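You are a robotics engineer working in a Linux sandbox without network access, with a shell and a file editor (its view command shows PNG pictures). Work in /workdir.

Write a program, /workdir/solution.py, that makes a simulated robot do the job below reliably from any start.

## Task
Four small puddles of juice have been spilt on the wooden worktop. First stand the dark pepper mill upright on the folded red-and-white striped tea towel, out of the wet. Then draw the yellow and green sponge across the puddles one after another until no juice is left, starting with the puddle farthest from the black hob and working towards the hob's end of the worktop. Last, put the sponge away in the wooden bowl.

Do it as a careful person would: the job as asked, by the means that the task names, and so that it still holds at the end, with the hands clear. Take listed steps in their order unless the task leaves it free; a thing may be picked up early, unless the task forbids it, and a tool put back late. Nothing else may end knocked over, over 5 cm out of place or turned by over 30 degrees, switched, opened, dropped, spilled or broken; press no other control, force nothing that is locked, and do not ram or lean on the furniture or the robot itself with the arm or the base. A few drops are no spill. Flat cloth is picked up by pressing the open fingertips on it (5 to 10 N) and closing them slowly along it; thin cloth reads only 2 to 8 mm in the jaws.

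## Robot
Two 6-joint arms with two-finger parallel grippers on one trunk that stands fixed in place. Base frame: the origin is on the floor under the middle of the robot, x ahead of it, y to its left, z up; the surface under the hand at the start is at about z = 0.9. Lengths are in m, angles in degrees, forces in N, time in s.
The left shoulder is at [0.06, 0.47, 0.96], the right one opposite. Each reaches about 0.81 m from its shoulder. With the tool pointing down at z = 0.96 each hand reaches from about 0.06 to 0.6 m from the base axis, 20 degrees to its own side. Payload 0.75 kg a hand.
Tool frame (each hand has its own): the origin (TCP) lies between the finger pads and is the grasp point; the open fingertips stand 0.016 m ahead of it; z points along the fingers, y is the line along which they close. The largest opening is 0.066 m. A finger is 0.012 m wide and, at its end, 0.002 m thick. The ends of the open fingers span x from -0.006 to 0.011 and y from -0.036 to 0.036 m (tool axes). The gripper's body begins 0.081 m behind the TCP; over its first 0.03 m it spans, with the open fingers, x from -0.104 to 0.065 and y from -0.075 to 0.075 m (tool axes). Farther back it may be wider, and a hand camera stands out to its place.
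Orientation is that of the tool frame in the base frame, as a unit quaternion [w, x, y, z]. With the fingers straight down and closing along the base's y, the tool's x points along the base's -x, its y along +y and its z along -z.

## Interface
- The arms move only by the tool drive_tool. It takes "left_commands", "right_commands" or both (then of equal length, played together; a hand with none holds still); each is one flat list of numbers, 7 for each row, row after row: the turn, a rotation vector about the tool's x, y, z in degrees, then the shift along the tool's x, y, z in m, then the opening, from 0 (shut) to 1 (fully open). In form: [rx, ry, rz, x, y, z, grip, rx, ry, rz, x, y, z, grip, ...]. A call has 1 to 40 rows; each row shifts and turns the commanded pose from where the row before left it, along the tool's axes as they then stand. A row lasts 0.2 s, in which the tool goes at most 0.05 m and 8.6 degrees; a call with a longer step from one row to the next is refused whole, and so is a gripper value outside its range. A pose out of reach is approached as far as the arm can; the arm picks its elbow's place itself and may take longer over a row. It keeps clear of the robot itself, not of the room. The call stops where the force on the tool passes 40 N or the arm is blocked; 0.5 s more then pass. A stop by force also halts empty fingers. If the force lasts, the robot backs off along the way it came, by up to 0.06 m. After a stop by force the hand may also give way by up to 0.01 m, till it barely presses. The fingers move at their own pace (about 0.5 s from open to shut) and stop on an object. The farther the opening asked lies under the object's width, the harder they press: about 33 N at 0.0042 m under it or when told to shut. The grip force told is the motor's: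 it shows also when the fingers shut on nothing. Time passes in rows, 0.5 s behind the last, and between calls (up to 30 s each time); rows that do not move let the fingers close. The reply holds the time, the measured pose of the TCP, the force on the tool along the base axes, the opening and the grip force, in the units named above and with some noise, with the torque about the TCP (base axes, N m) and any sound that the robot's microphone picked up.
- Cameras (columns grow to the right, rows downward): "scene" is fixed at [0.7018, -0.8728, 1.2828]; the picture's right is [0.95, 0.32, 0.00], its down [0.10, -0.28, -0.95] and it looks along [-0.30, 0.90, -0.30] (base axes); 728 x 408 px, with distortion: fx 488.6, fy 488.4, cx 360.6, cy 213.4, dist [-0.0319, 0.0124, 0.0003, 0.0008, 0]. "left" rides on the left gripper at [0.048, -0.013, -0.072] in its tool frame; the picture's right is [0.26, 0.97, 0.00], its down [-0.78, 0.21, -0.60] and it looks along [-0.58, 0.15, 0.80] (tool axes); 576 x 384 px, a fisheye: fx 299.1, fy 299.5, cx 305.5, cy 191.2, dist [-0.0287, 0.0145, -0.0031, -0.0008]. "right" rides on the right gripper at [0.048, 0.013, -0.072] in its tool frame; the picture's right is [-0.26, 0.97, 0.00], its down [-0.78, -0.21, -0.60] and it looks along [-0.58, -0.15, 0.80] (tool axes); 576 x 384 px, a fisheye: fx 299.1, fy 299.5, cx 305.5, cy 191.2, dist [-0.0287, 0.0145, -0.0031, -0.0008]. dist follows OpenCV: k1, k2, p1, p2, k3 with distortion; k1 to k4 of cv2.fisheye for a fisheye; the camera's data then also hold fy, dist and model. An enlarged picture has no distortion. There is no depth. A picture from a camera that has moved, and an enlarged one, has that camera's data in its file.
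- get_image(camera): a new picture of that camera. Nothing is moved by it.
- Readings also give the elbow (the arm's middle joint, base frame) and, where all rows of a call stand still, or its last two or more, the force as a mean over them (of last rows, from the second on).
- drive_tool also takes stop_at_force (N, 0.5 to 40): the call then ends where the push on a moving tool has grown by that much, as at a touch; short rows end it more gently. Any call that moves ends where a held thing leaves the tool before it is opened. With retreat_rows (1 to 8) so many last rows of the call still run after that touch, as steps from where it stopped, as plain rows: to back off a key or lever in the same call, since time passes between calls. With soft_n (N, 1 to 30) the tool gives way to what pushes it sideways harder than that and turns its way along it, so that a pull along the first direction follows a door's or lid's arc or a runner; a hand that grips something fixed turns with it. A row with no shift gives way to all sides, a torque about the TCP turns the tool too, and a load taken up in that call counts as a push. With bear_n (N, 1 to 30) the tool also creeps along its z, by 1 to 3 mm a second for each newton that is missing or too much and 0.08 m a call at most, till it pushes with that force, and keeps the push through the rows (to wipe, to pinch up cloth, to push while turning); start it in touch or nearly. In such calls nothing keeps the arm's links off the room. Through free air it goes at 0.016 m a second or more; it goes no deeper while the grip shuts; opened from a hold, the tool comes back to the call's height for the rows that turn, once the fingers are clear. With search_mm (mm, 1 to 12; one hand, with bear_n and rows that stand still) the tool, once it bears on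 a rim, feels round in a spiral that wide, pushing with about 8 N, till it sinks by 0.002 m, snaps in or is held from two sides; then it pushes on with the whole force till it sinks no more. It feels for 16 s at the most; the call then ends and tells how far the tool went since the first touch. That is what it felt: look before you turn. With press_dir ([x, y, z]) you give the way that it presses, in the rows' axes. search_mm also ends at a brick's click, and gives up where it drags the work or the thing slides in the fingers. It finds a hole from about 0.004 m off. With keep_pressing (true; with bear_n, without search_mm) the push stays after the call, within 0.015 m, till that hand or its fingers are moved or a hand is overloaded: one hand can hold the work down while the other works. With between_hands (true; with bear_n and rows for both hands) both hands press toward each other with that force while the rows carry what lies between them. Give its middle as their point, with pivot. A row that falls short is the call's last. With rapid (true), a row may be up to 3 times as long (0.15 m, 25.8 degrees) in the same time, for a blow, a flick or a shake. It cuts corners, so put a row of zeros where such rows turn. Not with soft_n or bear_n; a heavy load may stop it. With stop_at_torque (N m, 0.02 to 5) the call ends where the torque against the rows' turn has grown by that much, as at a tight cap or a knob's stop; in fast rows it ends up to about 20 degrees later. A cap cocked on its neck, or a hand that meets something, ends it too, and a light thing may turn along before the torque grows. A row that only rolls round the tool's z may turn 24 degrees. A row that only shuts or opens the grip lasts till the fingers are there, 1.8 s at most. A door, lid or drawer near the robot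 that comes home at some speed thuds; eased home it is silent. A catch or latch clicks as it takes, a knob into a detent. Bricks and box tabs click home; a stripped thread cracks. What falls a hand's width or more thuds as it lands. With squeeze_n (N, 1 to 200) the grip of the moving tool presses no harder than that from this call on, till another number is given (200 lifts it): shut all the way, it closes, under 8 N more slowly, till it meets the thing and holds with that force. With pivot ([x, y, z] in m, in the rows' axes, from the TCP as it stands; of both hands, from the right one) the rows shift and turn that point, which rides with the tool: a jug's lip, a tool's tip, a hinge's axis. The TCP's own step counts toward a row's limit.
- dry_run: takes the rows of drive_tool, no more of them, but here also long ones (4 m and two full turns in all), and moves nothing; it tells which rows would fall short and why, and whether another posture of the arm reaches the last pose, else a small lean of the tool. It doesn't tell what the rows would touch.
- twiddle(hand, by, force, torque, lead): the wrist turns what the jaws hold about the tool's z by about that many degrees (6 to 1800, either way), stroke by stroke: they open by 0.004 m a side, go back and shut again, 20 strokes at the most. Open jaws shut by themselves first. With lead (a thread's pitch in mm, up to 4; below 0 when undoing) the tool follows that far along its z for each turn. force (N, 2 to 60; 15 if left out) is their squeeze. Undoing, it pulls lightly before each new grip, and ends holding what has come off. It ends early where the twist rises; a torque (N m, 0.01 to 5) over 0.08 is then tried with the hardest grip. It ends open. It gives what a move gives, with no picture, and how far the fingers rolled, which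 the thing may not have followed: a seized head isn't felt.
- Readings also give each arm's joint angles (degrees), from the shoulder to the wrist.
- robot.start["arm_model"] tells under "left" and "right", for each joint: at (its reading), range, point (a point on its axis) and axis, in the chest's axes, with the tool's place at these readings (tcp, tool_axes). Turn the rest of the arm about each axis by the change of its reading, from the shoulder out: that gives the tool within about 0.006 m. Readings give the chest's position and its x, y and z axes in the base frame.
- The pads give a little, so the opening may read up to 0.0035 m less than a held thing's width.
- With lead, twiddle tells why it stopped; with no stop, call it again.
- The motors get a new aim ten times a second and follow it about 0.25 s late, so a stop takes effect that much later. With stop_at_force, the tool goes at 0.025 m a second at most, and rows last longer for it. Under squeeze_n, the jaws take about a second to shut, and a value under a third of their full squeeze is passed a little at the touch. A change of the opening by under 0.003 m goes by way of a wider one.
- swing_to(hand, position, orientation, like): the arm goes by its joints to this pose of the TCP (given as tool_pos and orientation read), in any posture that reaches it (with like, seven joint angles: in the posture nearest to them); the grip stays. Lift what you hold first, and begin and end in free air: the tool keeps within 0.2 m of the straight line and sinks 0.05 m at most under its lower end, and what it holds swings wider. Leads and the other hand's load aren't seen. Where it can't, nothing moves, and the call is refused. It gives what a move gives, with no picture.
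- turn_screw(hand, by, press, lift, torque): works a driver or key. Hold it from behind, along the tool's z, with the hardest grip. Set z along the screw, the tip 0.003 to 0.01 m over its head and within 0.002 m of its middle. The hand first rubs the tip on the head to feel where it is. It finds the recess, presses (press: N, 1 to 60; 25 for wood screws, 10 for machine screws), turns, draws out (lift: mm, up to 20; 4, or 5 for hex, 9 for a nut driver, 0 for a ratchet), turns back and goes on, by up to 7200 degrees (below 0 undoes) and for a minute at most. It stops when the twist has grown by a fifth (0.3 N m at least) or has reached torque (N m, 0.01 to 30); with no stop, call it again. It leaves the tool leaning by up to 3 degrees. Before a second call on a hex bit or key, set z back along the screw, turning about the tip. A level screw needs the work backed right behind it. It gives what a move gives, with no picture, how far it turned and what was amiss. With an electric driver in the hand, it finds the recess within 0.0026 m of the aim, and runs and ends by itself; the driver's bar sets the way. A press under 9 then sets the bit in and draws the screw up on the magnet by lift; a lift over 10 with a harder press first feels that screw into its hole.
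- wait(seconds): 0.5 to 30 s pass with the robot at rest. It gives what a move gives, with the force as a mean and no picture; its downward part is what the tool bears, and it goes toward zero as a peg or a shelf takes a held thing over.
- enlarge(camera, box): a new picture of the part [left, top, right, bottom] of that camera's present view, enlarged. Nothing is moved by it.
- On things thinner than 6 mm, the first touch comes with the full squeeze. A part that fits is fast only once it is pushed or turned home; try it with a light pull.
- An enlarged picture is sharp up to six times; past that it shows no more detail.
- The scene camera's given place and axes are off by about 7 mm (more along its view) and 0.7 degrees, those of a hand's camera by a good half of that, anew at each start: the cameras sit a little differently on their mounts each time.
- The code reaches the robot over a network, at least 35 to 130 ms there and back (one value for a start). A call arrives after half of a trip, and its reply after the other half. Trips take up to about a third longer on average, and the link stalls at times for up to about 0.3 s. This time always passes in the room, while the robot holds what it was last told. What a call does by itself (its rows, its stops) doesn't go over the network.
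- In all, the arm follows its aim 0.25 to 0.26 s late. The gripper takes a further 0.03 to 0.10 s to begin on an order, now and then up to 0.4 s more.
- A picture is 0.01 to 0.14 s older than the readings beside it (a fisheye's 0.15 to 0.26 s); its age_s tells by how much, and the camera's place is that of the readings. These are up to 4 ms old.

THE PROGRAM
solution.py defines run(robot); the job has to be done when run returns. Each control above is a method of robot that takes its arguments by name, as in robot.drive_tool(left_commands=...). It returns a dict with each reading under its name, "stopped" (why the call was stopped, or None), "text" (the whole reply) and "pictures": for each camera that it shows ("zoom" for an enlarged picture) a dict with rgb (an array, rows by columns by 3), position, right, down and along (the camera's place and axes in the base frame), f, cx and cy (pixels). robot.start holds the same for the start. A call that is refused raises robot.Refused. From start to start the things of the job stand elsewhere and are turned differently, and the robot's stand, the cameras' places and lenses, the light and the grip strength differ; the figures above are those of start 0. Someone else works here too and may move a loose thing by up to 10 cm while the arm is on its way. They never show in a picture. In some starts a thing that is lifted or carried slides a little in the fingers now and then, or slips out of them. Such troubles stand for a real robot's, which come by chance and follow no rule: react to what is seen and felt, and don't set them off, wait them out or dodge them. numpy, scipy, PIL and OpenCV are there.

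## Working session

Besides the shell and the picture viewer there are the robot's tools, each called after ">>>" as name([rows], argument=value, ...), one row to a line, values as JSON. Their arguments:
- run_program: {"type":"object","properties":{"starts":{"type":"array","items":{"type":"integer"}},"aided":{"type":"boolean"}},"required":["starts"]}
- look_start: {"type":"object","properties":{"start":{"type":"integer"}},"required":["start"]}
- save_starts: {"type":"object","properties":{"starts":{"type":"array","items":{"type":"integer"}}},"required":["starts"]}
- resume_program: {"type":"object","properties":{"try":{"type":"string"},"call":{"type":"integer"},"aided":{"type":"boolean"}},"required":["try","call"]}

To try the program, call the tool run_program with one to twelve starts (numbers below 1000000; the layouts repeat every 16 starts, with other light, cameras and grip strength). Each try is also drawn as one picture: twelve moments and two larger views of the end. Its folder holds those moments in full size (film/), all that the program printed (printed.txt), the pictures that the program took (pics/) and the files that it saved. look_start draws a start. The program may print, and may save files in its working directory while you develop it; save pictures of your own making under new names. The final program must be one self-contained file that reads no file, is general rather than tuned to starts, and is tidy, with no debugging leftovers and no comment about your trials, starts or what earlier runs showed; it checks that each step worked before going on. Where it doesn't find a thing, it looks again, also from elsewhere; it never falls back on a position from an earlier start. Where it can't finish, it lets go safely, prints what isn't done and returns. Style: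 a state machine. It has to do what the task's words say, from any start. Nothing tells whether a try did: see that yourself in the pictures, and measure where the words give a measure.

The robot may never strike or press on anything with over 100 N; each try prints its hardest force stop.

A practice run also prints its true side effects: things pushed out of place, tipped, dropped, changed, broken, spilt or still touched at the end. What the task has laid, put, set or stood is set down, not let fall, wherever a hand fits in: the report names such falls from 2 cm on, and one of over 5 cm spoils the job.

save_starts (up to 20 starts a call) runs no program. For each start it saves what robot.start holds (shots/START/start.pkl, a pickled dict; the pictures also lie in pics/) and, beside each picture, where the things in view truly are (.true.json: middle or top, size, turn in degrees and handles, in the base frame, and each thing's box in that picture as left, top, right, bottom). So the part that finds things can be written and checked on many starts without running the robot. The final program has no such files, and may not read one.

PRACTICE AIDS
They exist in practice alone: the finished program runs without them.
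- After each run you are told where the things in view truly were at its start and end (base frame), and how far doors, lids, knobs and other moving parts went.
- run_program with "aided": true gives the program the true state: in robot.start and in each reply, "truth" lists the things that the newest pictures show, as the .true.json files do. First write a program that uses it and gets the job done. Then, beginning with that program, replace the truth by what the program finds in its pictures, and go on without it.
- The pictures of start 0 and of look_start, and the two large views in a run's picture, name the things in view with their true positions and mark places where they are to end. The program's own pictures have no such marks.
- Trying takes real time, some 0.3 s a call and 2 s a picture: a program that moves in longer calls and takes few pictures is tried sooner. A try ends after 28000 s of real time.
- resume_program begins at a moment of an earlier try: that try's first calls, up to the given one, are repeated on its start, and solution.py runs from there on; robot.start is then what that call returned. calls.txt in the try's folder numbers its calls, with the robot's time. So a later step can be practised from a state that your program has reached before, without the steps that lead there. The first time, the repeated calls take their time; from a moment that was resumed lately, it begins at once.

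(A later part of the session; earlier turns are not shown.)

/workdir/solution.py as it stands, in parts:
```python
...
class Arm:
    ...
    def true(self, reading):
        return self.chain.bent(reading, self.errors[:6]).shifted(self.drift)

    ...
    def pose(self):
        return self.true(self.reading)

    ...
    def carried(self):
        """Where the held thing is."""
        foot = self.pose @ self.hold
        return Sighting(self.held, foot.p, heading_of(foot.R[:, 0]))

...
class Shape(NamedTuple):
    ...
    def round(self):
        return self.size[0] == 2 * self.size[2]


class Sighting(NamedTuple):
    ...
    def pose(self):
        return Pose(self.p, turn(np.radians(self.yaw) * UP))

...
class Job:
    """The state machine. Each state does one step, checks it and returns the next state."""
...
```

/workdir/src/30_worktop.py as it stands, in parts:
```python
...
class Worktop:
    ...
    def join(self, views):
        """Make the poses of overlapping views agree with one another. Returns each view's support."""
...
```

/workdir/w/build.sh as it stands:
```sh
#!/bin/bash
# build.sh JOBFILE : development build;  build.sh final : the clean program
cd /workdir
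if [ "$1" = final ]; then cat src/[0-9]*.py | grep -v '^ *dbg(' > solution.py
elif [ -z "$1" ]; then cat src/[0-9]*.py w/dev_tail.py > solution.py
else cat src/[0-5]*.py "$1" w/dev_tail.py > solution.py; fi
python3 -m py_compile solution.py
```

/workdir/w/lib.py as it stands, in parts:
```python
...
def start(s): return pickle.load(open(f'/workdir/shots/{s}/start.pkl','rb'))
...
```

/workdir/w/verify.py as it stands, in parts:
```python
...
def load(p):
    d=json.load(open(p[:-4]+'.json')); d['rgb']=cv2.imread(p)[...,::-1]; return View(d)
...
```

View /workdir/w/a.png

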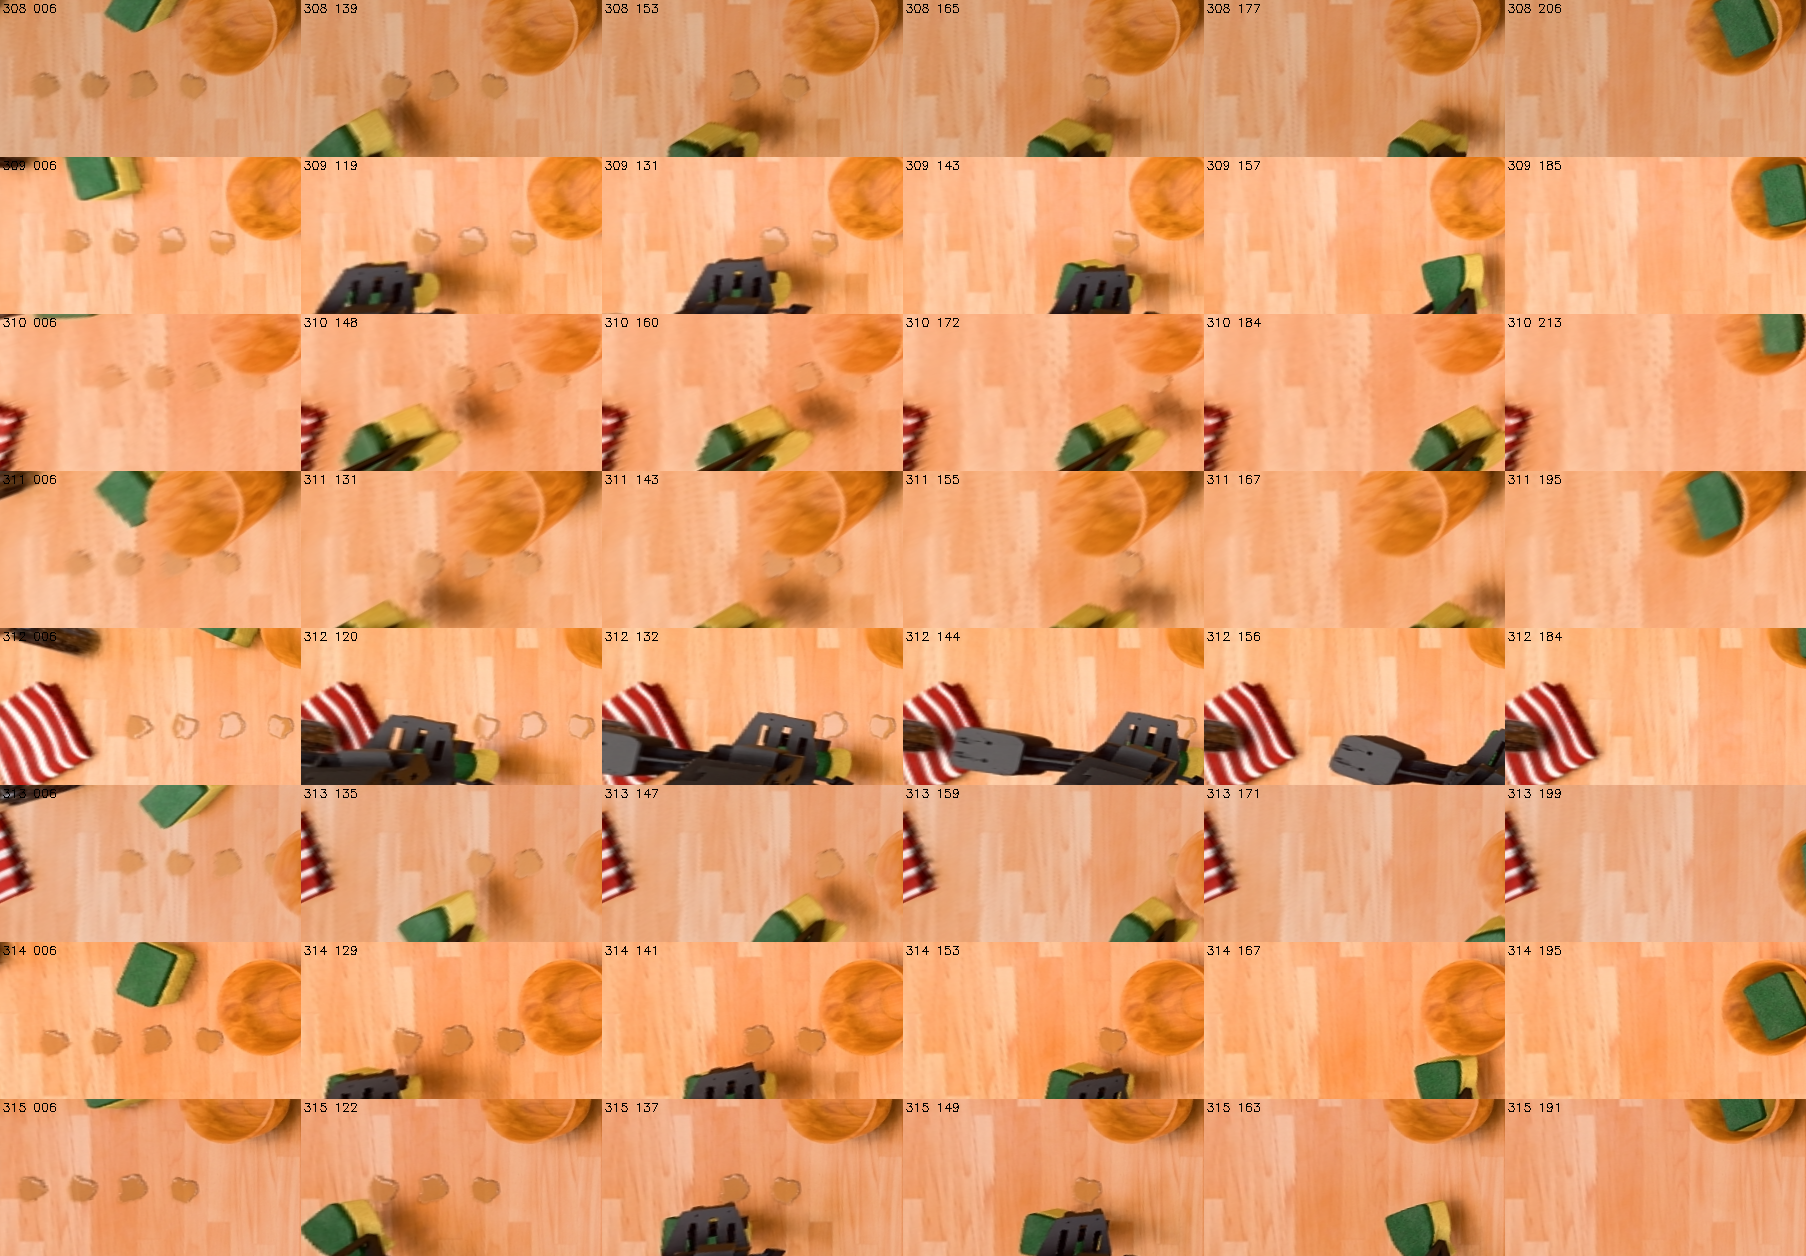

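View /workdir/w/b.png

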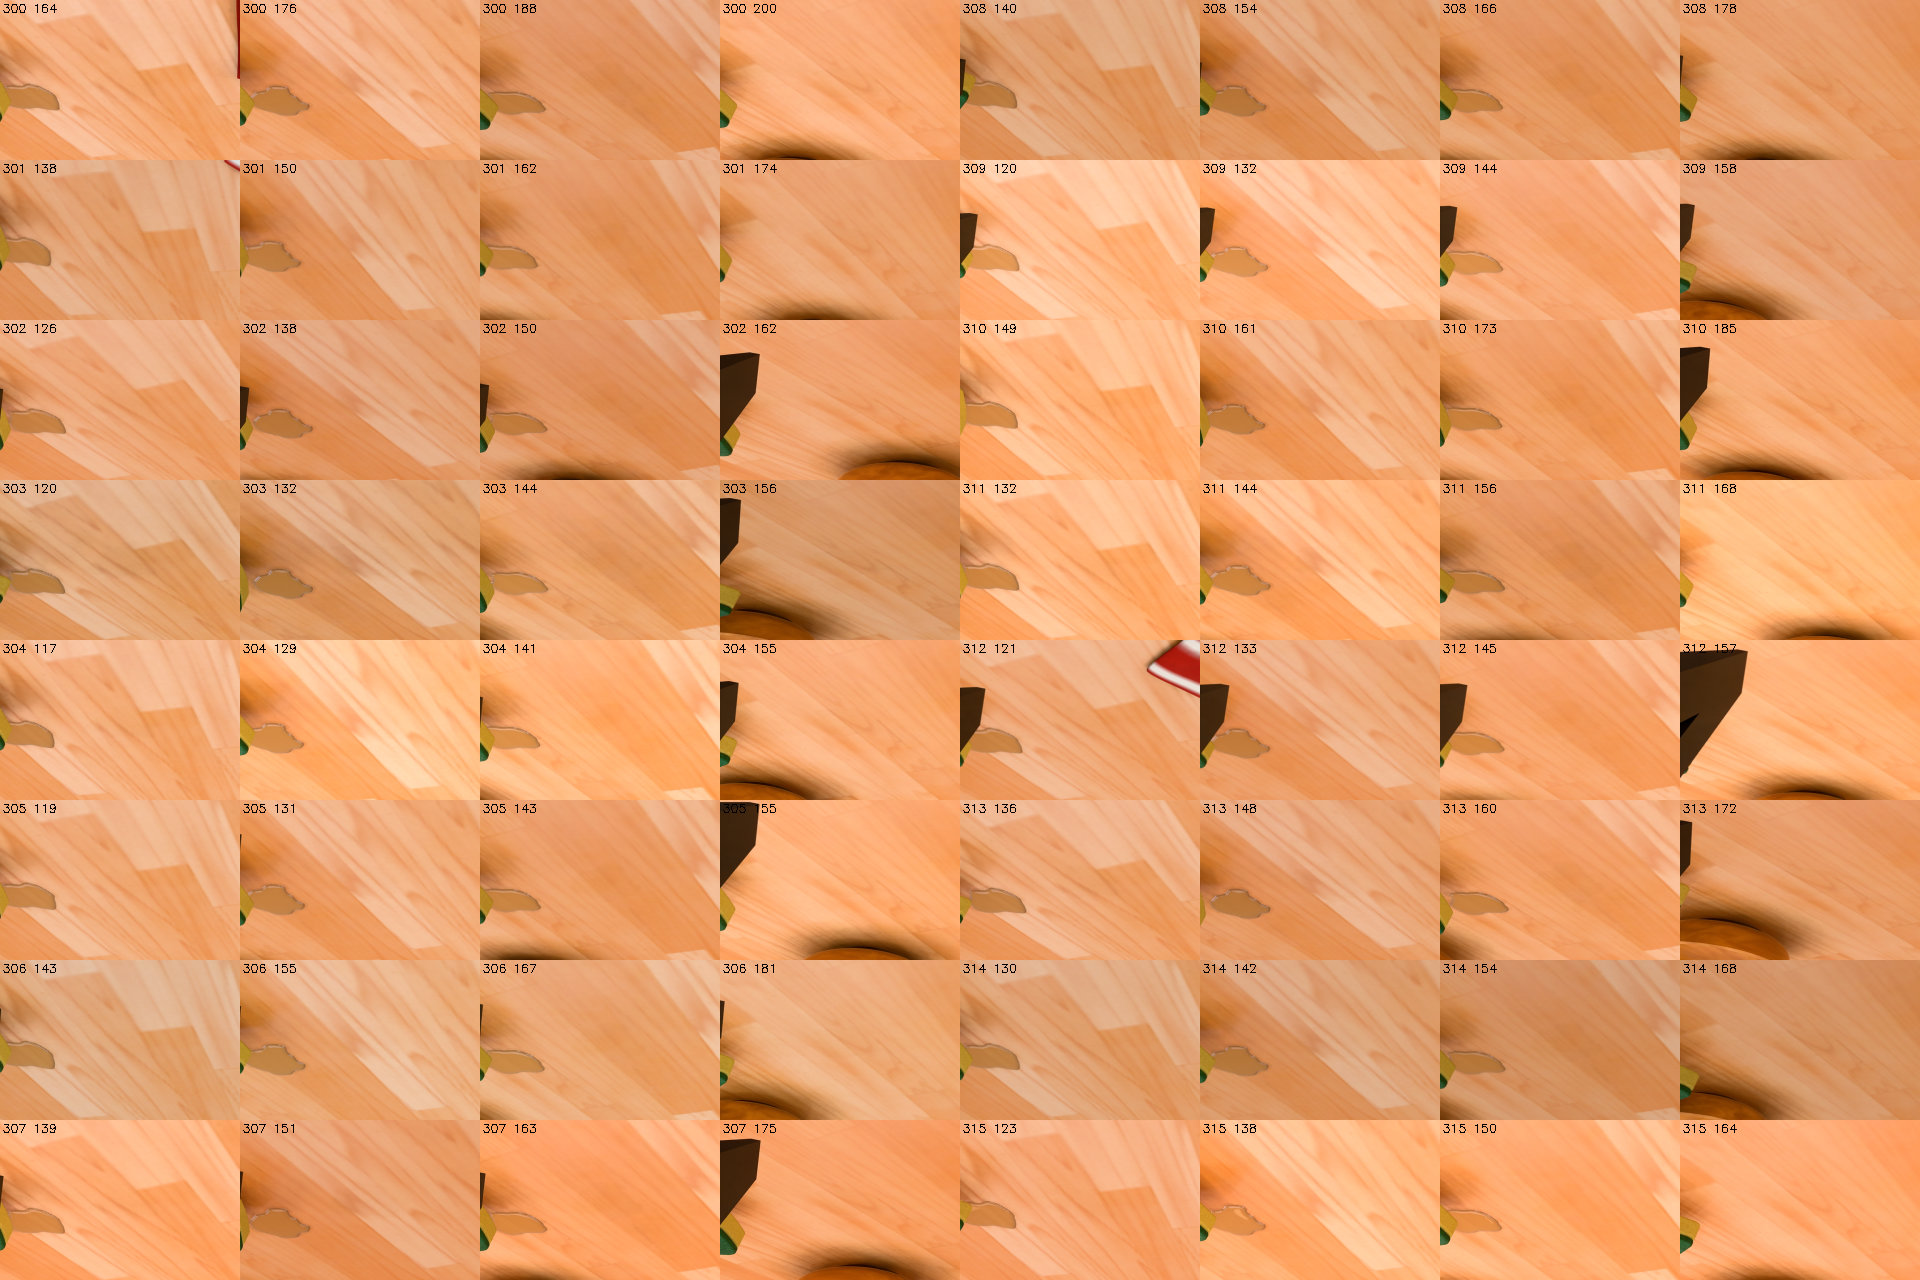

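```bash
cd /workdir && ls runs/050_start310/pics/*.png | xargs -n1 basename | tr '\n' ' '; sed -n 28,100p runs/050_start310/calls.txt | tr '\n' ';'; python3 - <<'EOF'
import glob,cv2,numpy as np,os,json
ps=[p for p in sorted(glob.glob('/workdir/runs/050_start310/pics/*.png')) if 40<int(os.path.basename(p)[:3])<112]
t=[]
for p in ps:
    i=cv2.resize(cv2.imread(p),(320,213),interpolation=cv2.INTER_AREA)
    d=json.load(open(p[:-4]+'.json'))
    cv2.putText(i,os.path.basename(p)[:-4]+' z=%.3f'%d['position'][2],(2,14),0,0.5,(255,0,0),1); t.append(i)
while len(t)%6: t.append(0*t[0])
cv2.imwrite('/workdir/w/a.png',np.vstack([np.hstack(t[i:i+6]) for i in range(0,len(t),6)]))
EOF
```

```text
000_left.png 000_right.png 000_scene.png 006_scene.png 008_left.png 010_left.png 013_left.png 015_left.png 018_left.png 022_right.png 024_right.png 027_right.png 029_right.png 032_right.png 038_left.png 041_left.png 050_left.png 053_left.png 055_left.png 057_left.png 059_left.png 061_left.png 064_left.png 066_left.png 068_left.png 070_left.png 072_left.png 075_left.png 077_left.png 079_left.png 081_left.png 084_right.png 085_scene.png 086_left.png 104_left.png 105_right.png 106_scene.png 110_left.png 112_left.png 122_left.png 126_right.png 128_right.png 147_left.png 148_scene.png 149_zoom.png 150_zoom.png 159_left.png 160_scene.png 161_zoom.png 162_zoom.png 171_left.png 172_scene.png 173_zoom.png 174_zoom.png 183_left.png 184_scene.png 185_zoom.png 186_zoom.png 188_left.png 189_scene.png 192_left.png 193_scene.png 200_right.png 202_right.png 206_left.png 207_scene.png 208_left.png 209_scene.png 211_left.png 212_right.png 213_scene.png 28 77.4 s drive_tool;29 82.0 s drive_tool;30 82.1 s get_image;31 85.6 s drive_tool;32 85.6 s get_image;33 88.2 s drive_tool;34 89.1 s drive_tool;35 90.1 s drive_tool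;36 92.3 s drive_tool;37 93.2 s drive_tool;38 94.4 s drive_tool;39 96.6 s drive_tool;40 96.7 s get_image;41 98.0 s drive_tool;42 98.1 s get_image;43 99.3 s drive_tool;44 99.3 s get_image;45 100.5 s drive_tool;46 100.6 s get_image;47 101.8 s drive_tool;48 101.8 s get_image;49 103.1 s drive_tool;50 103.1 s get_image;51 104.3 s drive_tool;52 104.4 s get_image;53 105.5 s drive_tool;54 105.6 s get_image;55 107.0 s drive_tool;56 107.1 s get_image;57 108.2 s drive_tool;58 108.3 s get_image;59 109.5 s drive_tool;60 109.6 s get_image;61 110.8 s drive_tool;62 110.8 s get_image;63 112.0 s drive_tool;64 112.0 s get_image;65 113.2 s drive_tool;66 113.3 s get_image;67 114.5 s drive_tool;68 114.5 s get_image;69 119.7 s drive_tool;70 119.8 s get_image;71 120.8 s get_image;72 121.8 s get_image;73 122.8 s drive_tool;74 123.8 s drive_tool;75 124.7 s drive_tool;76 125.7 s drive_tool;77 126.7 s drive_tool;78 127.7 s drive_tool;79 128.6 s drive_tool;80 129.6 s drive_tool;81 130.6 s drive_tool;82 131.5 s drive_tool;83 132.5 s drive_tool;84 133.5 s drive_tool;85 134.4 s drive_tool;86 136.4 s drive_tool;87 138.6 s drive_tool;88 138.7 s get_image;89 139.8 s get_image;90 140.9 s get_image;91 154.2 s drive_tool;92 158.6 s drive_tool;93 158.7 s get_image;94 162.2 s drive_tool;95 162.3 s get_image;96 164.5 s drive_tool;97 166.3 s drive_tool;98 167.4 s drive_tool;99 171.7 s drive_tool;100 173.2 s drive_tool;
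```

View /workdir/w/a.png

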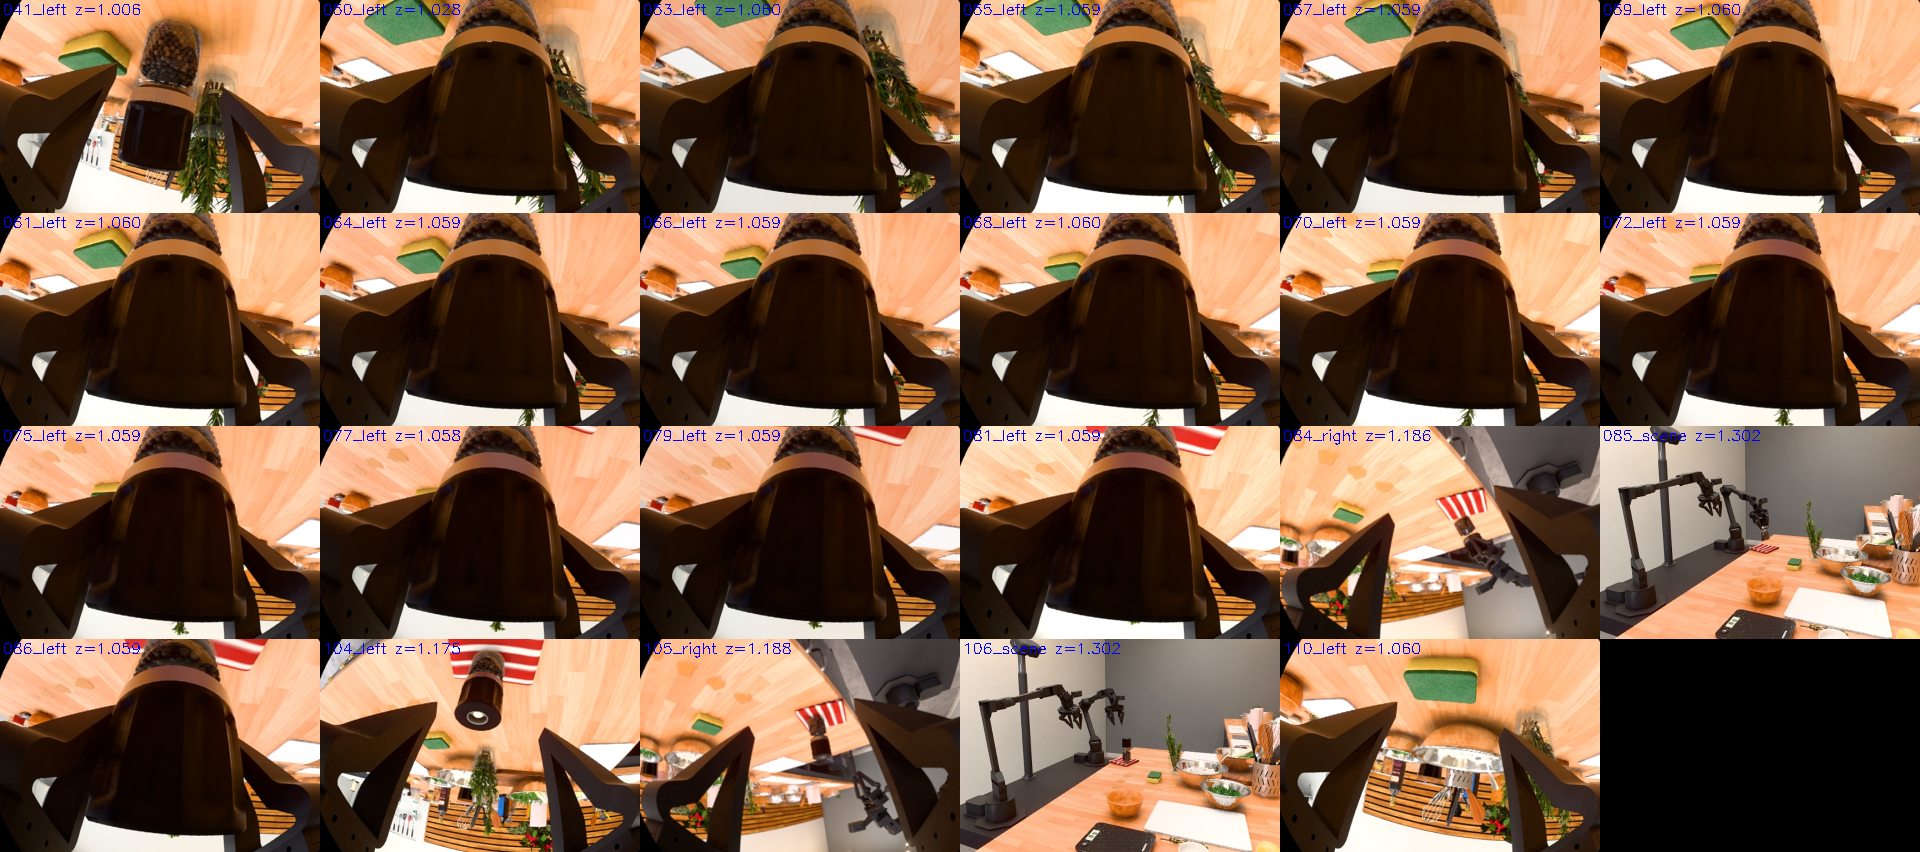

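```bash
cd /workdir && for r in 049_start30{0..7} 050_start3{08..15}; do python3 - $r <<'EOF'
import glob,os,json,sys
ps=[p for p in sorted(glob.glob('/workdir/runs/'+sys.argv[1]+'/pics/*left.json')) if 40<int(os.path.basename(p)[:3])<90]
print(sys.argv[1],' '.join('%s:%.3f'%(os.path.basename(p)[:3],json.load(open(p))['position'][2]) for p in ps))
EOF
done; python3 - <<'EOF'
import cv2,numpy as np
def L(r,n,s=1): 
    i=cv2.imread(f'/workdir/runs/{r}/pics/{n}.png'); i=(255*(i/255.)**0.6).astype(np.uint8); cv2.putText(i,r[-3:]+' '+n,(2,14),0,0.5,(255,0,0),1); return i
a=L('050_start310','050_left');b=L('050_start310','086_left');c=L('050_start311','053_left')
d=cv2.resize(L('050_start310','084_right')[70:262,220:420],(400,384),interpolation=cv2.INTER_CUBIC)
e=cv2.resize(L('050_start310','085_scene')[130:260,340:480],(413,384),interpolation=cv2.INTER_CUBIC)
f=np.zeros((384,576*3-813,3),np.uint8)
cv2.imwrite('/workdir/w/a.png',np.vstack([np.hstack([a,b,c]),np.hstack([d,e,f])]))
EOF
```

```text
049_start300 041:1.009 048:1.027 050:1.027 053:1.027 055:1.027 057:1.026 059:1.027 062:1.026 064:1.028 066:1.025 068:1.026 073:1.025 088:1.149
049_start301 041:1.011 048:1.028 050:1.027 053:1.027 055:1.028 057:1.027 059:1.026 062:1.027 064:1.028 066:1.028 068:1.027 071:1.027 073:1.026 078:1.025
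049_start302 041:1.010 048:1.028 050:1.027 053:1.025 055:1.026 057:1.027 059:1.027 062:1.027 064:1.027 066:1.027 068:1.027 070:1.027 073:1.027 075:1.027 080:1.026
049_start303 041:1.008 048:1.027 050:1.026 053:1.026 055:1.026 057:1.027 059:1.027 062:1.026 064:1.026 066:1.026 068:1.026 071:1.027 075:1.026
049_start304 041:1.008 048:1.025 050:1.023 053:1.022 055:1.024 057:1.022 059:1.023 061:1.022 064:1.024 066:1.022 068:1.024 073:1.023 087:1.144
049_start305 041:1.009 049:1.027 052:1.026 054:1.027 056:1.026 058:1.026 060:1.027 063:1.027 065:1.027 067:1.027 069:1.027 074:1.027 089:1.146
049_start306 041:1.009 050:1.027 053:1.025 055:1.025 057:1.025 059:1.023 062:1.024 064:1.023 066:1.022 069:1.022 071:1.022 073:1.020 075:1.021 078:1.020 080:1.020 085:1.019
049_start307 041:1.009 050:1.028 053:1.026 055:1.028 057:1.027 059:1.026 061:1.026 064:1.025 066:1.024 068:1.025 070:1.026 073:1.026 075:1.026 080:1.026
050_start308 041:1.008 048:1.026 050:1.027 053:1.027 055:1.026 057:1.026 059:1.026 062:1.027 064:1.026 066:1.026 068:1.026 070:1.025 073:1.026 075:1.025 080:1.024
050_start309 041:1.008 048:1.023 050:1.023 053:1.023 055:1.023 057:1.022 059:1.023 062:1.023 064:1.023 066:1.023 068:1.023 071:1.023 075:1.023
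050_start310 041:1.006 050:1.028 053:1.060 055:1.059 057:1.059 059:1.060 061:1.060 064:1.059 066:1.059 068:1.060 070:1.059 072:1.059 075:1.059 077:1.058 079:1.059 081:1.059 086:1.059
050_start311 041:1.010 048:1.028 050:1.027 053:1.026 055:1.026 057:1.026 059:1.025 062:1.026 064:1.025 066:1.026 068:1.025 073:1.025 088:1.144
050_start312 041:1.009 051:1.028 053:1.026 056:1.026 058:1.025 060:1.026 062:1.025 065:1.025 067:1.025 069:1.024 071:1.025 076:1.025
050_start313 041:1.010 050:1.026 052:1.024 054:1.025 057:1.024 059:1.024 061:1.026 063:1.024 066:1.024 068:1.024 070:1.023 072:1.023 077:1.023
050_start314 041:1.008 049:1.027 052:1.024 054:1.025 056:1.024 058:1.024 060:1.025 063:1.024 065:1.024 067:1.024 069:1.023 071:1.023 074:1.023 076:1.023 078:1.024 083:1.023
050_start315 041:1.008 048:1.026 050:1.024 053:1.024 055:1.025 057:1.024 059:1.024 062:1.024 064:1.024 066:1.024 068:1.023 071:1.022 073:1.023 078:1.022
```

View /workdir/w/a.png

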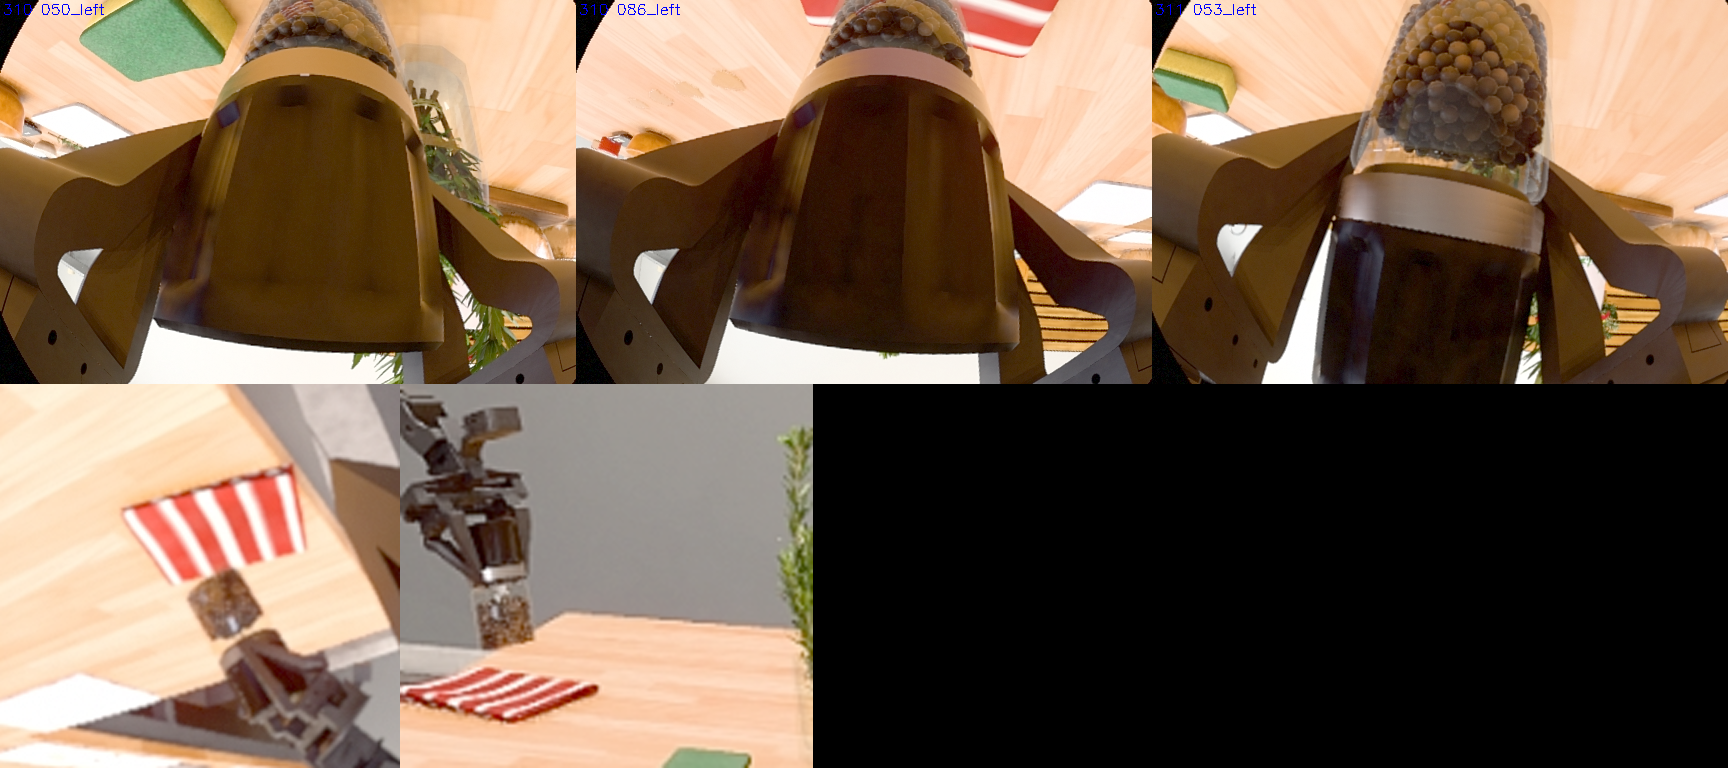

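```bash
cd /workdir && cat > w/mill_only.py <<'EOF'

def peek(job, arm, name):
    if not job.robot.start.get("truth"): return ""
    t = job.robot.truth or {}
    job.robot.get_image(camera="scene"); t = job.robot.truth or {}
    m, h = t.get("pepper mill"), t.get("head of the pepper mill")
    return "PEEK", m and m["middle"], h and h["middle"], arm.pose.p.round(4).tolist(), round(arm.pose.heading,1), round(arm.pose.tilt,1), arm.gap, arm.held and arm.carried().p.round(4).tolist()
_choose = Job.choose
def choose(self):
    return None if self.mill_done else _choose(self)
Job.choose = choose
EOF
w/build.sh && cat w/mill_only.py >> solution.py; python3 - <<'EOF'
import json,glob
f=sorted(glob.glob('/workdir/shots/*/pics/*scene.true.json'))[0]
print(open(f).read()[:1500])
EOF
```

```text
{"time_s": 0.0, "things": [{"name": "pepper mill", "centre": [0.632, 0.222, 0.937], "size": [0.06, 0.06, 0.074], "yaw": -40.0, "tilt": 0, "foot_top_z": [0.9, 0.974], "box": [471, 206, 500, 237]}, {"name": "folded tea towel", "centre": [0.445, 0.328, 0.908], "size": [0.158, 0.164, 0.017], "yaw": -1.0, "tilt": 0, "foot_top_z": [0.899, 0.917], "box": [379, 199, 449, 225]}, {"name": "sponge", "centre": [0.632, -0.012, 0.916], "corners": [[0.678, 0.016, 0.903], [0.624, 0.041, 0.917], [0.586, -0.04, 0.929], [0.64, -0.065, 0.917]], "top_z": 0.932, "box": [445, 248, 500, 286]}, {"name": "wooden bowl", "centre": [0.581, -0.324, 0.931], "size": [0.15, 0.146, 0.062], "yaw": -74.0, "tilt": 0, "foot_top_z": [0.9, 0.962], "box": [352, 296, 468, 379]}]}
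```

>>> run_program(starts=[310,120], aided=true)

```text
start 310: the program ran to its end; ended at 89 s after 38 calls; force stops 0; side effects: pepper mill is still touched; picture: runs/051_start310/film.png
truly, at the start (base frame, m): pepper mill middle [0.632, 0.172, 0.937], turned -40.0 degrees; folded tea towel middle [0.355, 0.323, 0.908], turned -15.0 degrees; sponge middle [0.64, 0.052, 0.916]; wooden bowl middle [0.618, -0.358, 0.931], turned -88.0 degrees
truly, at the end (base frame, m): pepper mill middle [0.634, 0.173, 0.937], turned -40.0 degrees; folded tea towel middle [0.355, 0.323, 0.908], turned -15.0 degrees; sponge middle [0.64, 0.052, 0.916]; wooden bowl middle [0.618, -0.358, 0.931], turned -88.0 degrees; top of the pepper mill middle [0.634, 0.173, 0.972], turned -40.0 degrees; head of the pepper mill middle [0.634, 0.173, 1.004], turned to 0.0 degrees (shut 0.0, open 360.0); faceted glass middle [0.722, 0.213, 0.948], turned -40.0 degrees; tied bunch of rosemary middle [0.709, 0.223, 1.055], turned -89.0 degrees; big steel bowl of curd cheese middle [0.873, 0.094, 0.942], turned -90.0 degrees; tablespoon in the cheese middle [0.953, 0.17, 0.966], turned -144.0 degrees; kitchen scale tare button middle [0.584, -0.625, 0.919], slid to -0.0 (shut 0.0, open 0.002)
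truly, parts that move: kitchen scale tare button slides from 0 (shut) to 2 (open) mm: -0 at the start, -0 to -0 on the way, -0 at the end; head of the pepper mill turns from 0 (shut) to 360 (open) degrees: 0 at the start, 0 to 0 on the way, 0 at the end
CRASH .py", line 1442, in grip_mill
    dbg(peek(self, arm, "pepper mill"))
        ~~~~^^^^^^^^^^^^^^^^^^^^^^^^^^
  File "solution.py", line 1699, in peek
    return "PEEK", m and m["middle"], h and h["middle"], arm.pose.p.round(4).tolist(), round(arm.pose.heading,1), round(arm.pose.tilt,1), arm.gap, arm.held and arm.carried().p.round(4).tolist()
                         ~^^^^^^^^^^
KeyError: 'middle'

start 120: the program ran to its end; ended at 88 s after 37 calls; force stops 0; side effects: pepper mill is still touched; picture: runs/051_start120/film.png
truly, at the start (base frame, m): pepper mill middle [0.582, 0.122, 0.937], turned -40.0 degrees; folded tea towel middle [0.401, 0.2, 0.908], turned 118.0 degrees; sponge middle [0.622, -0.183, 0.916]; wooden bowl middle [0.575, -0.37, 0.931], turned -173.0 degrees; head of the pepper mill middle [0.582, 0.122, 1.004], turned to 0.0 degrees (shut 0.0, open 360.0)
truly, at the end (base frame, m): pepper mill middle [0.582, 0.121, 0.937], turned -40.0 degrees; folded tea towel middle [0.401, 0.2, 0.908], turned 118.0 degrees; sponge middle [0.622, -0.183, 0.916]; wooden bowl middle [0.575, -0.37, 0.931], turned -173.0 degrees; top of the pepper mill middle [0.582, 0.121, 0.972], turned -40.0 degrees; head of the pepper mill middle [0.582, 0.121, 1.004], turned to -0.0 degrees (shut 0.0, open 360.0); faceted glass middle [0.672, 0.163, 0.948], turned -40.0 degrees; tied bunch of rosemary middle [0.659, 0.173, 1.055], turned -89.0 degrees; big steel bowl of curd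 cheese middle [0.823, 0.044, 0.942], turned -90.0 degrees; tablespoon in the cheese middle [0.903, 0.12, 0.966], turned -144.0 degrees; kitchen scale tare button middle [0.534, -0.675, 0.919], slid to -0.0 (shut 0.0, open 0.002)
truly, parts that move: head of the pepper mill turns from 0 (shut) to 360 (open) degrees: 0 at the start, 0 to 0 on the way, -0 at the end; kitchen scale tare button slides from 0 (shut) to 2 (open) mm: -0 at the start, -0 to -0 on the way, -0 at the end
CRASH .py", line 1442, in grip_mill
    dbg(peek(self, arm, "pepper mill"))
        ~~~~^^^^^^^^^^^^^^^^^^^^^^^^^^
  File "solution.py", line 1699, in peek
    return "PEEK", m and m["middle"], h and h["middle"], arm.pose.p.round(4).tolist(), round(arm.pose.heading,1), round(arm.pose.tilt,1), arm.gap, arm.held and arm.carried().p.round(4).tolist()
                         ~^^^^^^^^^^
KeyError: 'middle'
```

```bash
cd /workdir && for r in runs/051_*; do echo $r; grep -n "PEEK\|band\|down\|==\|took" $r/notes.txt | cut -c1-220; done
```

```text
runs/051_start120
1:[2] == choose
2:[2] == survey
9:[27] == choose
10:[27] == approach_mill
12:[30] == grip_mill
15:[36] took 0.0562 33.3
29:    return "PEEK", m and m["middle"], h and h["middle"], arm.pose.p.round(4).tolist(), round(arm.pose.heading,1), round(arm.pose.tilt,1), arm.gap, arm.held and arm.carried().p.round(4).tolist()
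runs/051_start310
1:[2] == choose
2:[2] == survey
9:[27] == choose
10:[27] == approach_mill
12:[30] == grip_mill
15:[37] took 0.0555 23.5
29:    return "PEEK", m and m["middle"], h and h["middle"], arm.pose.p.round(4).tolist(), round(arm.pose.heading,1), round(arm.pose.tilt,1), arm.gap, arm.held and arm.carried().p.round(4).tolist()
```

```bash
cd /workdir && cat > w/mill_only.py <<'EOF'

def peek(job, arm, name):
    return ("PEEK", arm.pose.p.round(4).tolist(), round(arm.pose.heading,1), round(arm.pose.tilt,1), arm.gap, arm.held and arm.carried().p.round(4).tolist())
_choose = Job.choose
def choose(self):
    return None if self.mill_done else _choose(self)
Job.choose = choose
_drop = mill_drop
_DROPS = []
def mill_drop(view, mill):
    _DROPS.append(dict(call=len(_LOG) - 1, pose=tuple(view.pose), p=mill.p, yaw=mill.yaw, blind=np.packbits(view.blind)))
    _pickle.dump(_DROPS, open("drops.pkl", "wb"))
    return _drop(view, mill)
EOF
w/build.sh && cat w/mill_only.py >> solution.py; cat > w/t_tilt.py <<'EOF'
import pickle,sys,glob,numpy as np
for run in sorted(glob.glob('/workdir/runs/'+sys.argv[1]+'*')):
    L=pickle.load(open(run+'/log.pkl','rb'))['log']; D=pickle.load(open(run+'/drops.pkl','rb'))
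    print(run); last=None
    for d in D:
        t={x['name']:x for x in L[d['call']][2]['truth']}
        m=t.get('pepper mill'); h=t.get('head of the pepper mill')
        print(d['call'], d['p'].round(3), m and (m['centre'],m.get('tilt'),m.get('foot_top_z')), h and (h['centre'],h.get('tilt')))
EOF
```

```text
(no output)
```

>>> run_program(starts=[310,120], aided=true)

```text
start 310: the program ran to its end; ended at 138 s after 87 calls; force stops 0; side effects: none; picture: runs/052_start310/film.png
truly, at the start (base frame, m): pepper mill middle [0.632, 0.172, 0.937], turned -40.0 degrees; folded tea towel middle [0.355, 0.323, 0.908], turned -15.0 degrees; sponge middle [0.64, 0.052, 0.916]; wooden bowl middle [0.618, -0.358, 0.931], turned -88.0 degrees
truly, at the end (base frame, m): pepper mill middle [0.366, 0.313, 0.954], turned -40.0 degrees; folded tea towel middle [0.355, 0.323, 0.908], turned -15.0 degrees; sponge middle [0.64, 0.052, 0.916]; wooden bowl middle [0.618, -0.358, 0.931], turned -88.0 degrees; head of the pepper mill middle [0.366, 0.313, 1.021], turned to -2.7 degrees (shut 0.0, open 360.0); tied bunch of rosemary middle [0.709, 0.223, 1.055], turned -89.0 degrees
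truly, parts that move: kitchen scale tare button slides from 0 (shut) to 2 (open) mm: -0 at the start, -0 to -0 on the way, -0 at the end; head of the pepper mill turns from 0 (shut) to 360 (open) degrees: 0 at the start, -2.7 to 0.8 on the way, -2.7 at the end
Not done: not all juice is wiped up; the sponge is not in the bowl.

start 120: the program ran to its end; ended at 129 s after 76 calls; force stops 0; side effects: none; picture: runs/052_start120/film.png
truly, at the start (base frame, m): pepper mill middle [0.582, 0.122, 0.937], turned -40.0 degrees; folded tea towel middle [0.401, 0.2, 0.908], turned 118.0 degrees; sponge middle [0.622, -0.183, 0.916]; wooden bowl middle [0.575, -0.37, 0.931], turned -173.0 degrees; head of the pepper mill middle [0.582, 0.122, 1.004], turned to 0.0 degrees (shut 0.0, open 360.0)
truly, at the end (base frame, m): pepper mill middle [0.398, 0.198, 0.954], turned -45.0 degrees; folded tea towel middle [0.401, 0.2, 0.908], turned 118.0 degrees; sponge middle [0.622, -0.183, 0.916]; wooden bowl middle [0.575, -0.37, 0.931], turned -173.0 degrees; head of the pepper mill middle [0.398, 0.198, 1.021], turned to 0.0 degrees (shut 0.0, open 360.0); top of the pepper mill middle [0.398, 0.198, 0.989], turned -45.0 degrees; tied bunch of rosemary middle [0.659, 0.173, 1.055], turned -89.0 degrees; faceted glass middle [0.672, 0.163, 0.948], turned -40.0 degrees
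truly, parts that move: head of the pepper mill turns from 0 (shut) to 360 (open) degrees: 0 at the start, 0 to 0 on the way, 0 at the end; kitchen scale tare button slides from 0 (shut) to 2 (open) mm: -0 at the start, -0 to -0 on the way, -0 at the end
Not done: not all juice is wiped up; the sponge is not in the bowl.
```

```bash
cd /workdir && python3 w/t_tilt.py 052; for r in runs/052_*; do echo $r; grep  "band\|down\|==\|took" $r/notes.txt | cut -c1-220 | tr '\n' ';'; done
```

```text
/workdir/runs/052_start120
38 [0.584 0.119 0.945] ([0.584, 0.123, 0.982], 0, [0.945, 1.019]) ([0.584, 0.123, 1.049], None)
40 [0.562 0.127 0.943] ([0.562, 0.13, 0.981], 0, [0.944, 1.018]) ([0.562, 0.13, 1.048], None)
42 [0.541 0.136 0.943] ([0.542, 0.139, 0.98], 0, [0.943, 1.017]) ([0.542, 0.139, 1.047], None)
44 [0.521 0.145 0.943] ([0.521, 0.148, 0.98], 0, [0.943, 1.017]) ([0.521, 0.148, 1.047], None)
46 [0.501 0.154 0.942] ([0.5, 0.157, 0.98], 0, [0.942, 1.017]) ([0.501, 0.157, 1.047], None)
48 [0.48  0.162 0.943] ([0.48, 0.165, 0.98], 0, [0.943, 1.017]) ([0.48, 0.165, 1.047], None)
50 [0.462 0.17  0.944] ([0.461, 0.173, 0.982], 0, [0.945, 1.019]) ([0.461, 0.173, 1.049], None)
52 [0.44  0.18  0.943] ([0.44, 0.182, 0.98], 0, [0.943, 1.017]) ([0.44, 0.182, 1.047], None)
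54 [0.419 0.19  0.942] ([0.419, 0.191, 0.98], 0, [0.943, 1.017]) ([0.419, 0.191, 1.047], None)
56 [0.399 0.199 0.943] ([0.399, 0.2, 0.98], 0, [0.943, 1.017]) ([0.398, 0.2, 1.047], None)
60 [0.399 0.199 0.943] ([0.397, 0.2, 0.98], 0, [0.943, 1.018]) ([0.397, 0.2, 1.047], None)
/workdir/runs/052_start310
38 [0.633 0.166 0.948] ([0.636, 0.174, 0.944], 9, [0.902, 0.986]) ([0.628, 0.181, 1.01], None)
40 [0.633 0.165 0.938] ([0.636, 0.173, 0.982], 9, [0.941, 1.024]) ([0.629, 0.181, 1.049], None)
42 [0.613 0.176 0.943] ([0.615, 0.184, 0.987], 9, [0.945, 1.029]) ([0.608, 0.191, 1.053], None)
44 [0.591 0.188 0.943] ([0.593, 0.195, 0.988], 9, [0.946, 1.03]) ([0.586, 0.203, 1.054], None)
46 [0.57  0.199 0.943] ([0.572, 0.206, 0.988], 9, [0.946, 1.03]) ([0.565, 0.214, 1.054], None)
48 [0.548 0.21  0.943] ([0.551, 0.217, 0.987], 9, [0.946, 1.029]) ([0.544, 0.224, 1.054], None)
50 [0.528 0.221 0.942] ([0.53, 0.228, 0.987], 9, [0.946, 1.029]) ([0.523, 0.235, 1.054], None)
52 [0.507 0.232 0.941] ([0.509, 0.239, 0.986], 9, [0.944, 1.028]) ([0.502, 0.246, 1.052], None)
54 [0.486 0.244 0.941] ([0.488, 0.249, 0.986], 9, [0.944, 1.028]) ([0.481, 0.257, 1.052], None)
56 [0.466 0.254 0.943] ([0.468, 0.26, 0.989], 9, [0.946, 1.031]) ([0.461, 0.267, 1.055], None)
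58 [0.443 0.267 0.941] ([0.444, 0.272, 0.987], 9, [0.945, 1.029]) ([0.438, 0.279, 1.053], None)
60 [0.423 0.278 0.942] ([0.424, 0.283, 0.988], 9, [0.946, 1.03]) ([0.417, 0.291, 1.054], None)
62 [0.401 0.29  0.941] ([0.402, 0.294, 0.987], 9, [0.944, 1.029]) ([0.396, 0.302, 1.053], None)
64 [0.381 0.302 0.94 ] ([0.382, 0.306, 0.986], 9, [0.943, 1.028]) ([0.375, 0.314, 1.052], None)
66 [0.358 0.314 0.941] ([0.36, 0.318, 0.986], 9, [0.944, 1.028]) ([0.353, 0.326, 1.052], None)
70 [0.358 0.314 0.941] ([0.358, 0.318, 0.984], 8, [0.943, 1.026]) ([0.352, 0.326, 1.051], None)
runs/052_start120
[2] == choose;[2] == survey;[27] == choose;[27] == approach_mill;[30] == grip_mill;[37] took 0.0565 32.6;[37] == carry_mill;[39] band 2.0031362 -0.0017;[41] band 1.8777566 -0.0017;[43] band 2.1017952 -0.0017;[45] band 1.9379449 -0.0017;[47] band 1.9826181 -0.0017;[49] band 1.959852 -0.0007;[51] band 1.8963513 -0.0017;[53] band 2.0250776 -0.0017;[55] band 1.8984365 -0.0017;[57] band 1.9338877 -0.0007;[61] band 1.9143279 -0.0007;[61] == place_mill;[62] down -0.018 -0.0013;[63] down -0.015 -0.0016;[64] down -0.012 -0.0011;[65] down -0.009 -0.0003;[66] down -0.006 -0.0005;[67] down -0.003 -0.0004;[68] down -0.0 -0.0007;[69] down 0.003 0.0021;[70] down 0.006 0.0048;[73] == check_mill;[76] == choose;runs/052_start310
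[2] == choose;[2] == survey;[27] == choose;[27] == approach_mill;[30] == grip_mill;[37] took 0.0556 22.9;[37] == carry_mill;[39] band 1.5539966 0.0483;[41] band 1.5922384 -0.0017;[43] band 1.5910692 -0.0007;[45] band 1.5424438 0.0003;[47] band 1.5739441 -0.0007;[49] band 1.5211129 -0.0017;[51] band 1.5221899 -0.0007;[53] band 1.5090065 -0.0007;[55] band 1.4374175 0.0013;[57] band 1.5023937 -0.0007;[59] band 1.5177572 -0.0007;[61] band 1.4996872 0.0003;[63] band 1.5445735 -0.0007;[65] band 1.5522804 0.0003;[67] band 1.4196701 0.0003;[71] band 1.4316673 0.0033;[71] == place_mill;[72] down -0.018 -0.0003;[73] down -0.015 0.0009;[74] down -0.012 -0.0003;[75] down -0.009 -0.0005;[76] down -0.006 -0.0001;[77] down -0.003 0.0002;[78] down -0.0 -0.0003;[79] down 0.003 -0.0001;[80] down 0.006 0.0013;[81] down 0.009 0.0041;[84] == check_mill;[87] == choose;
```

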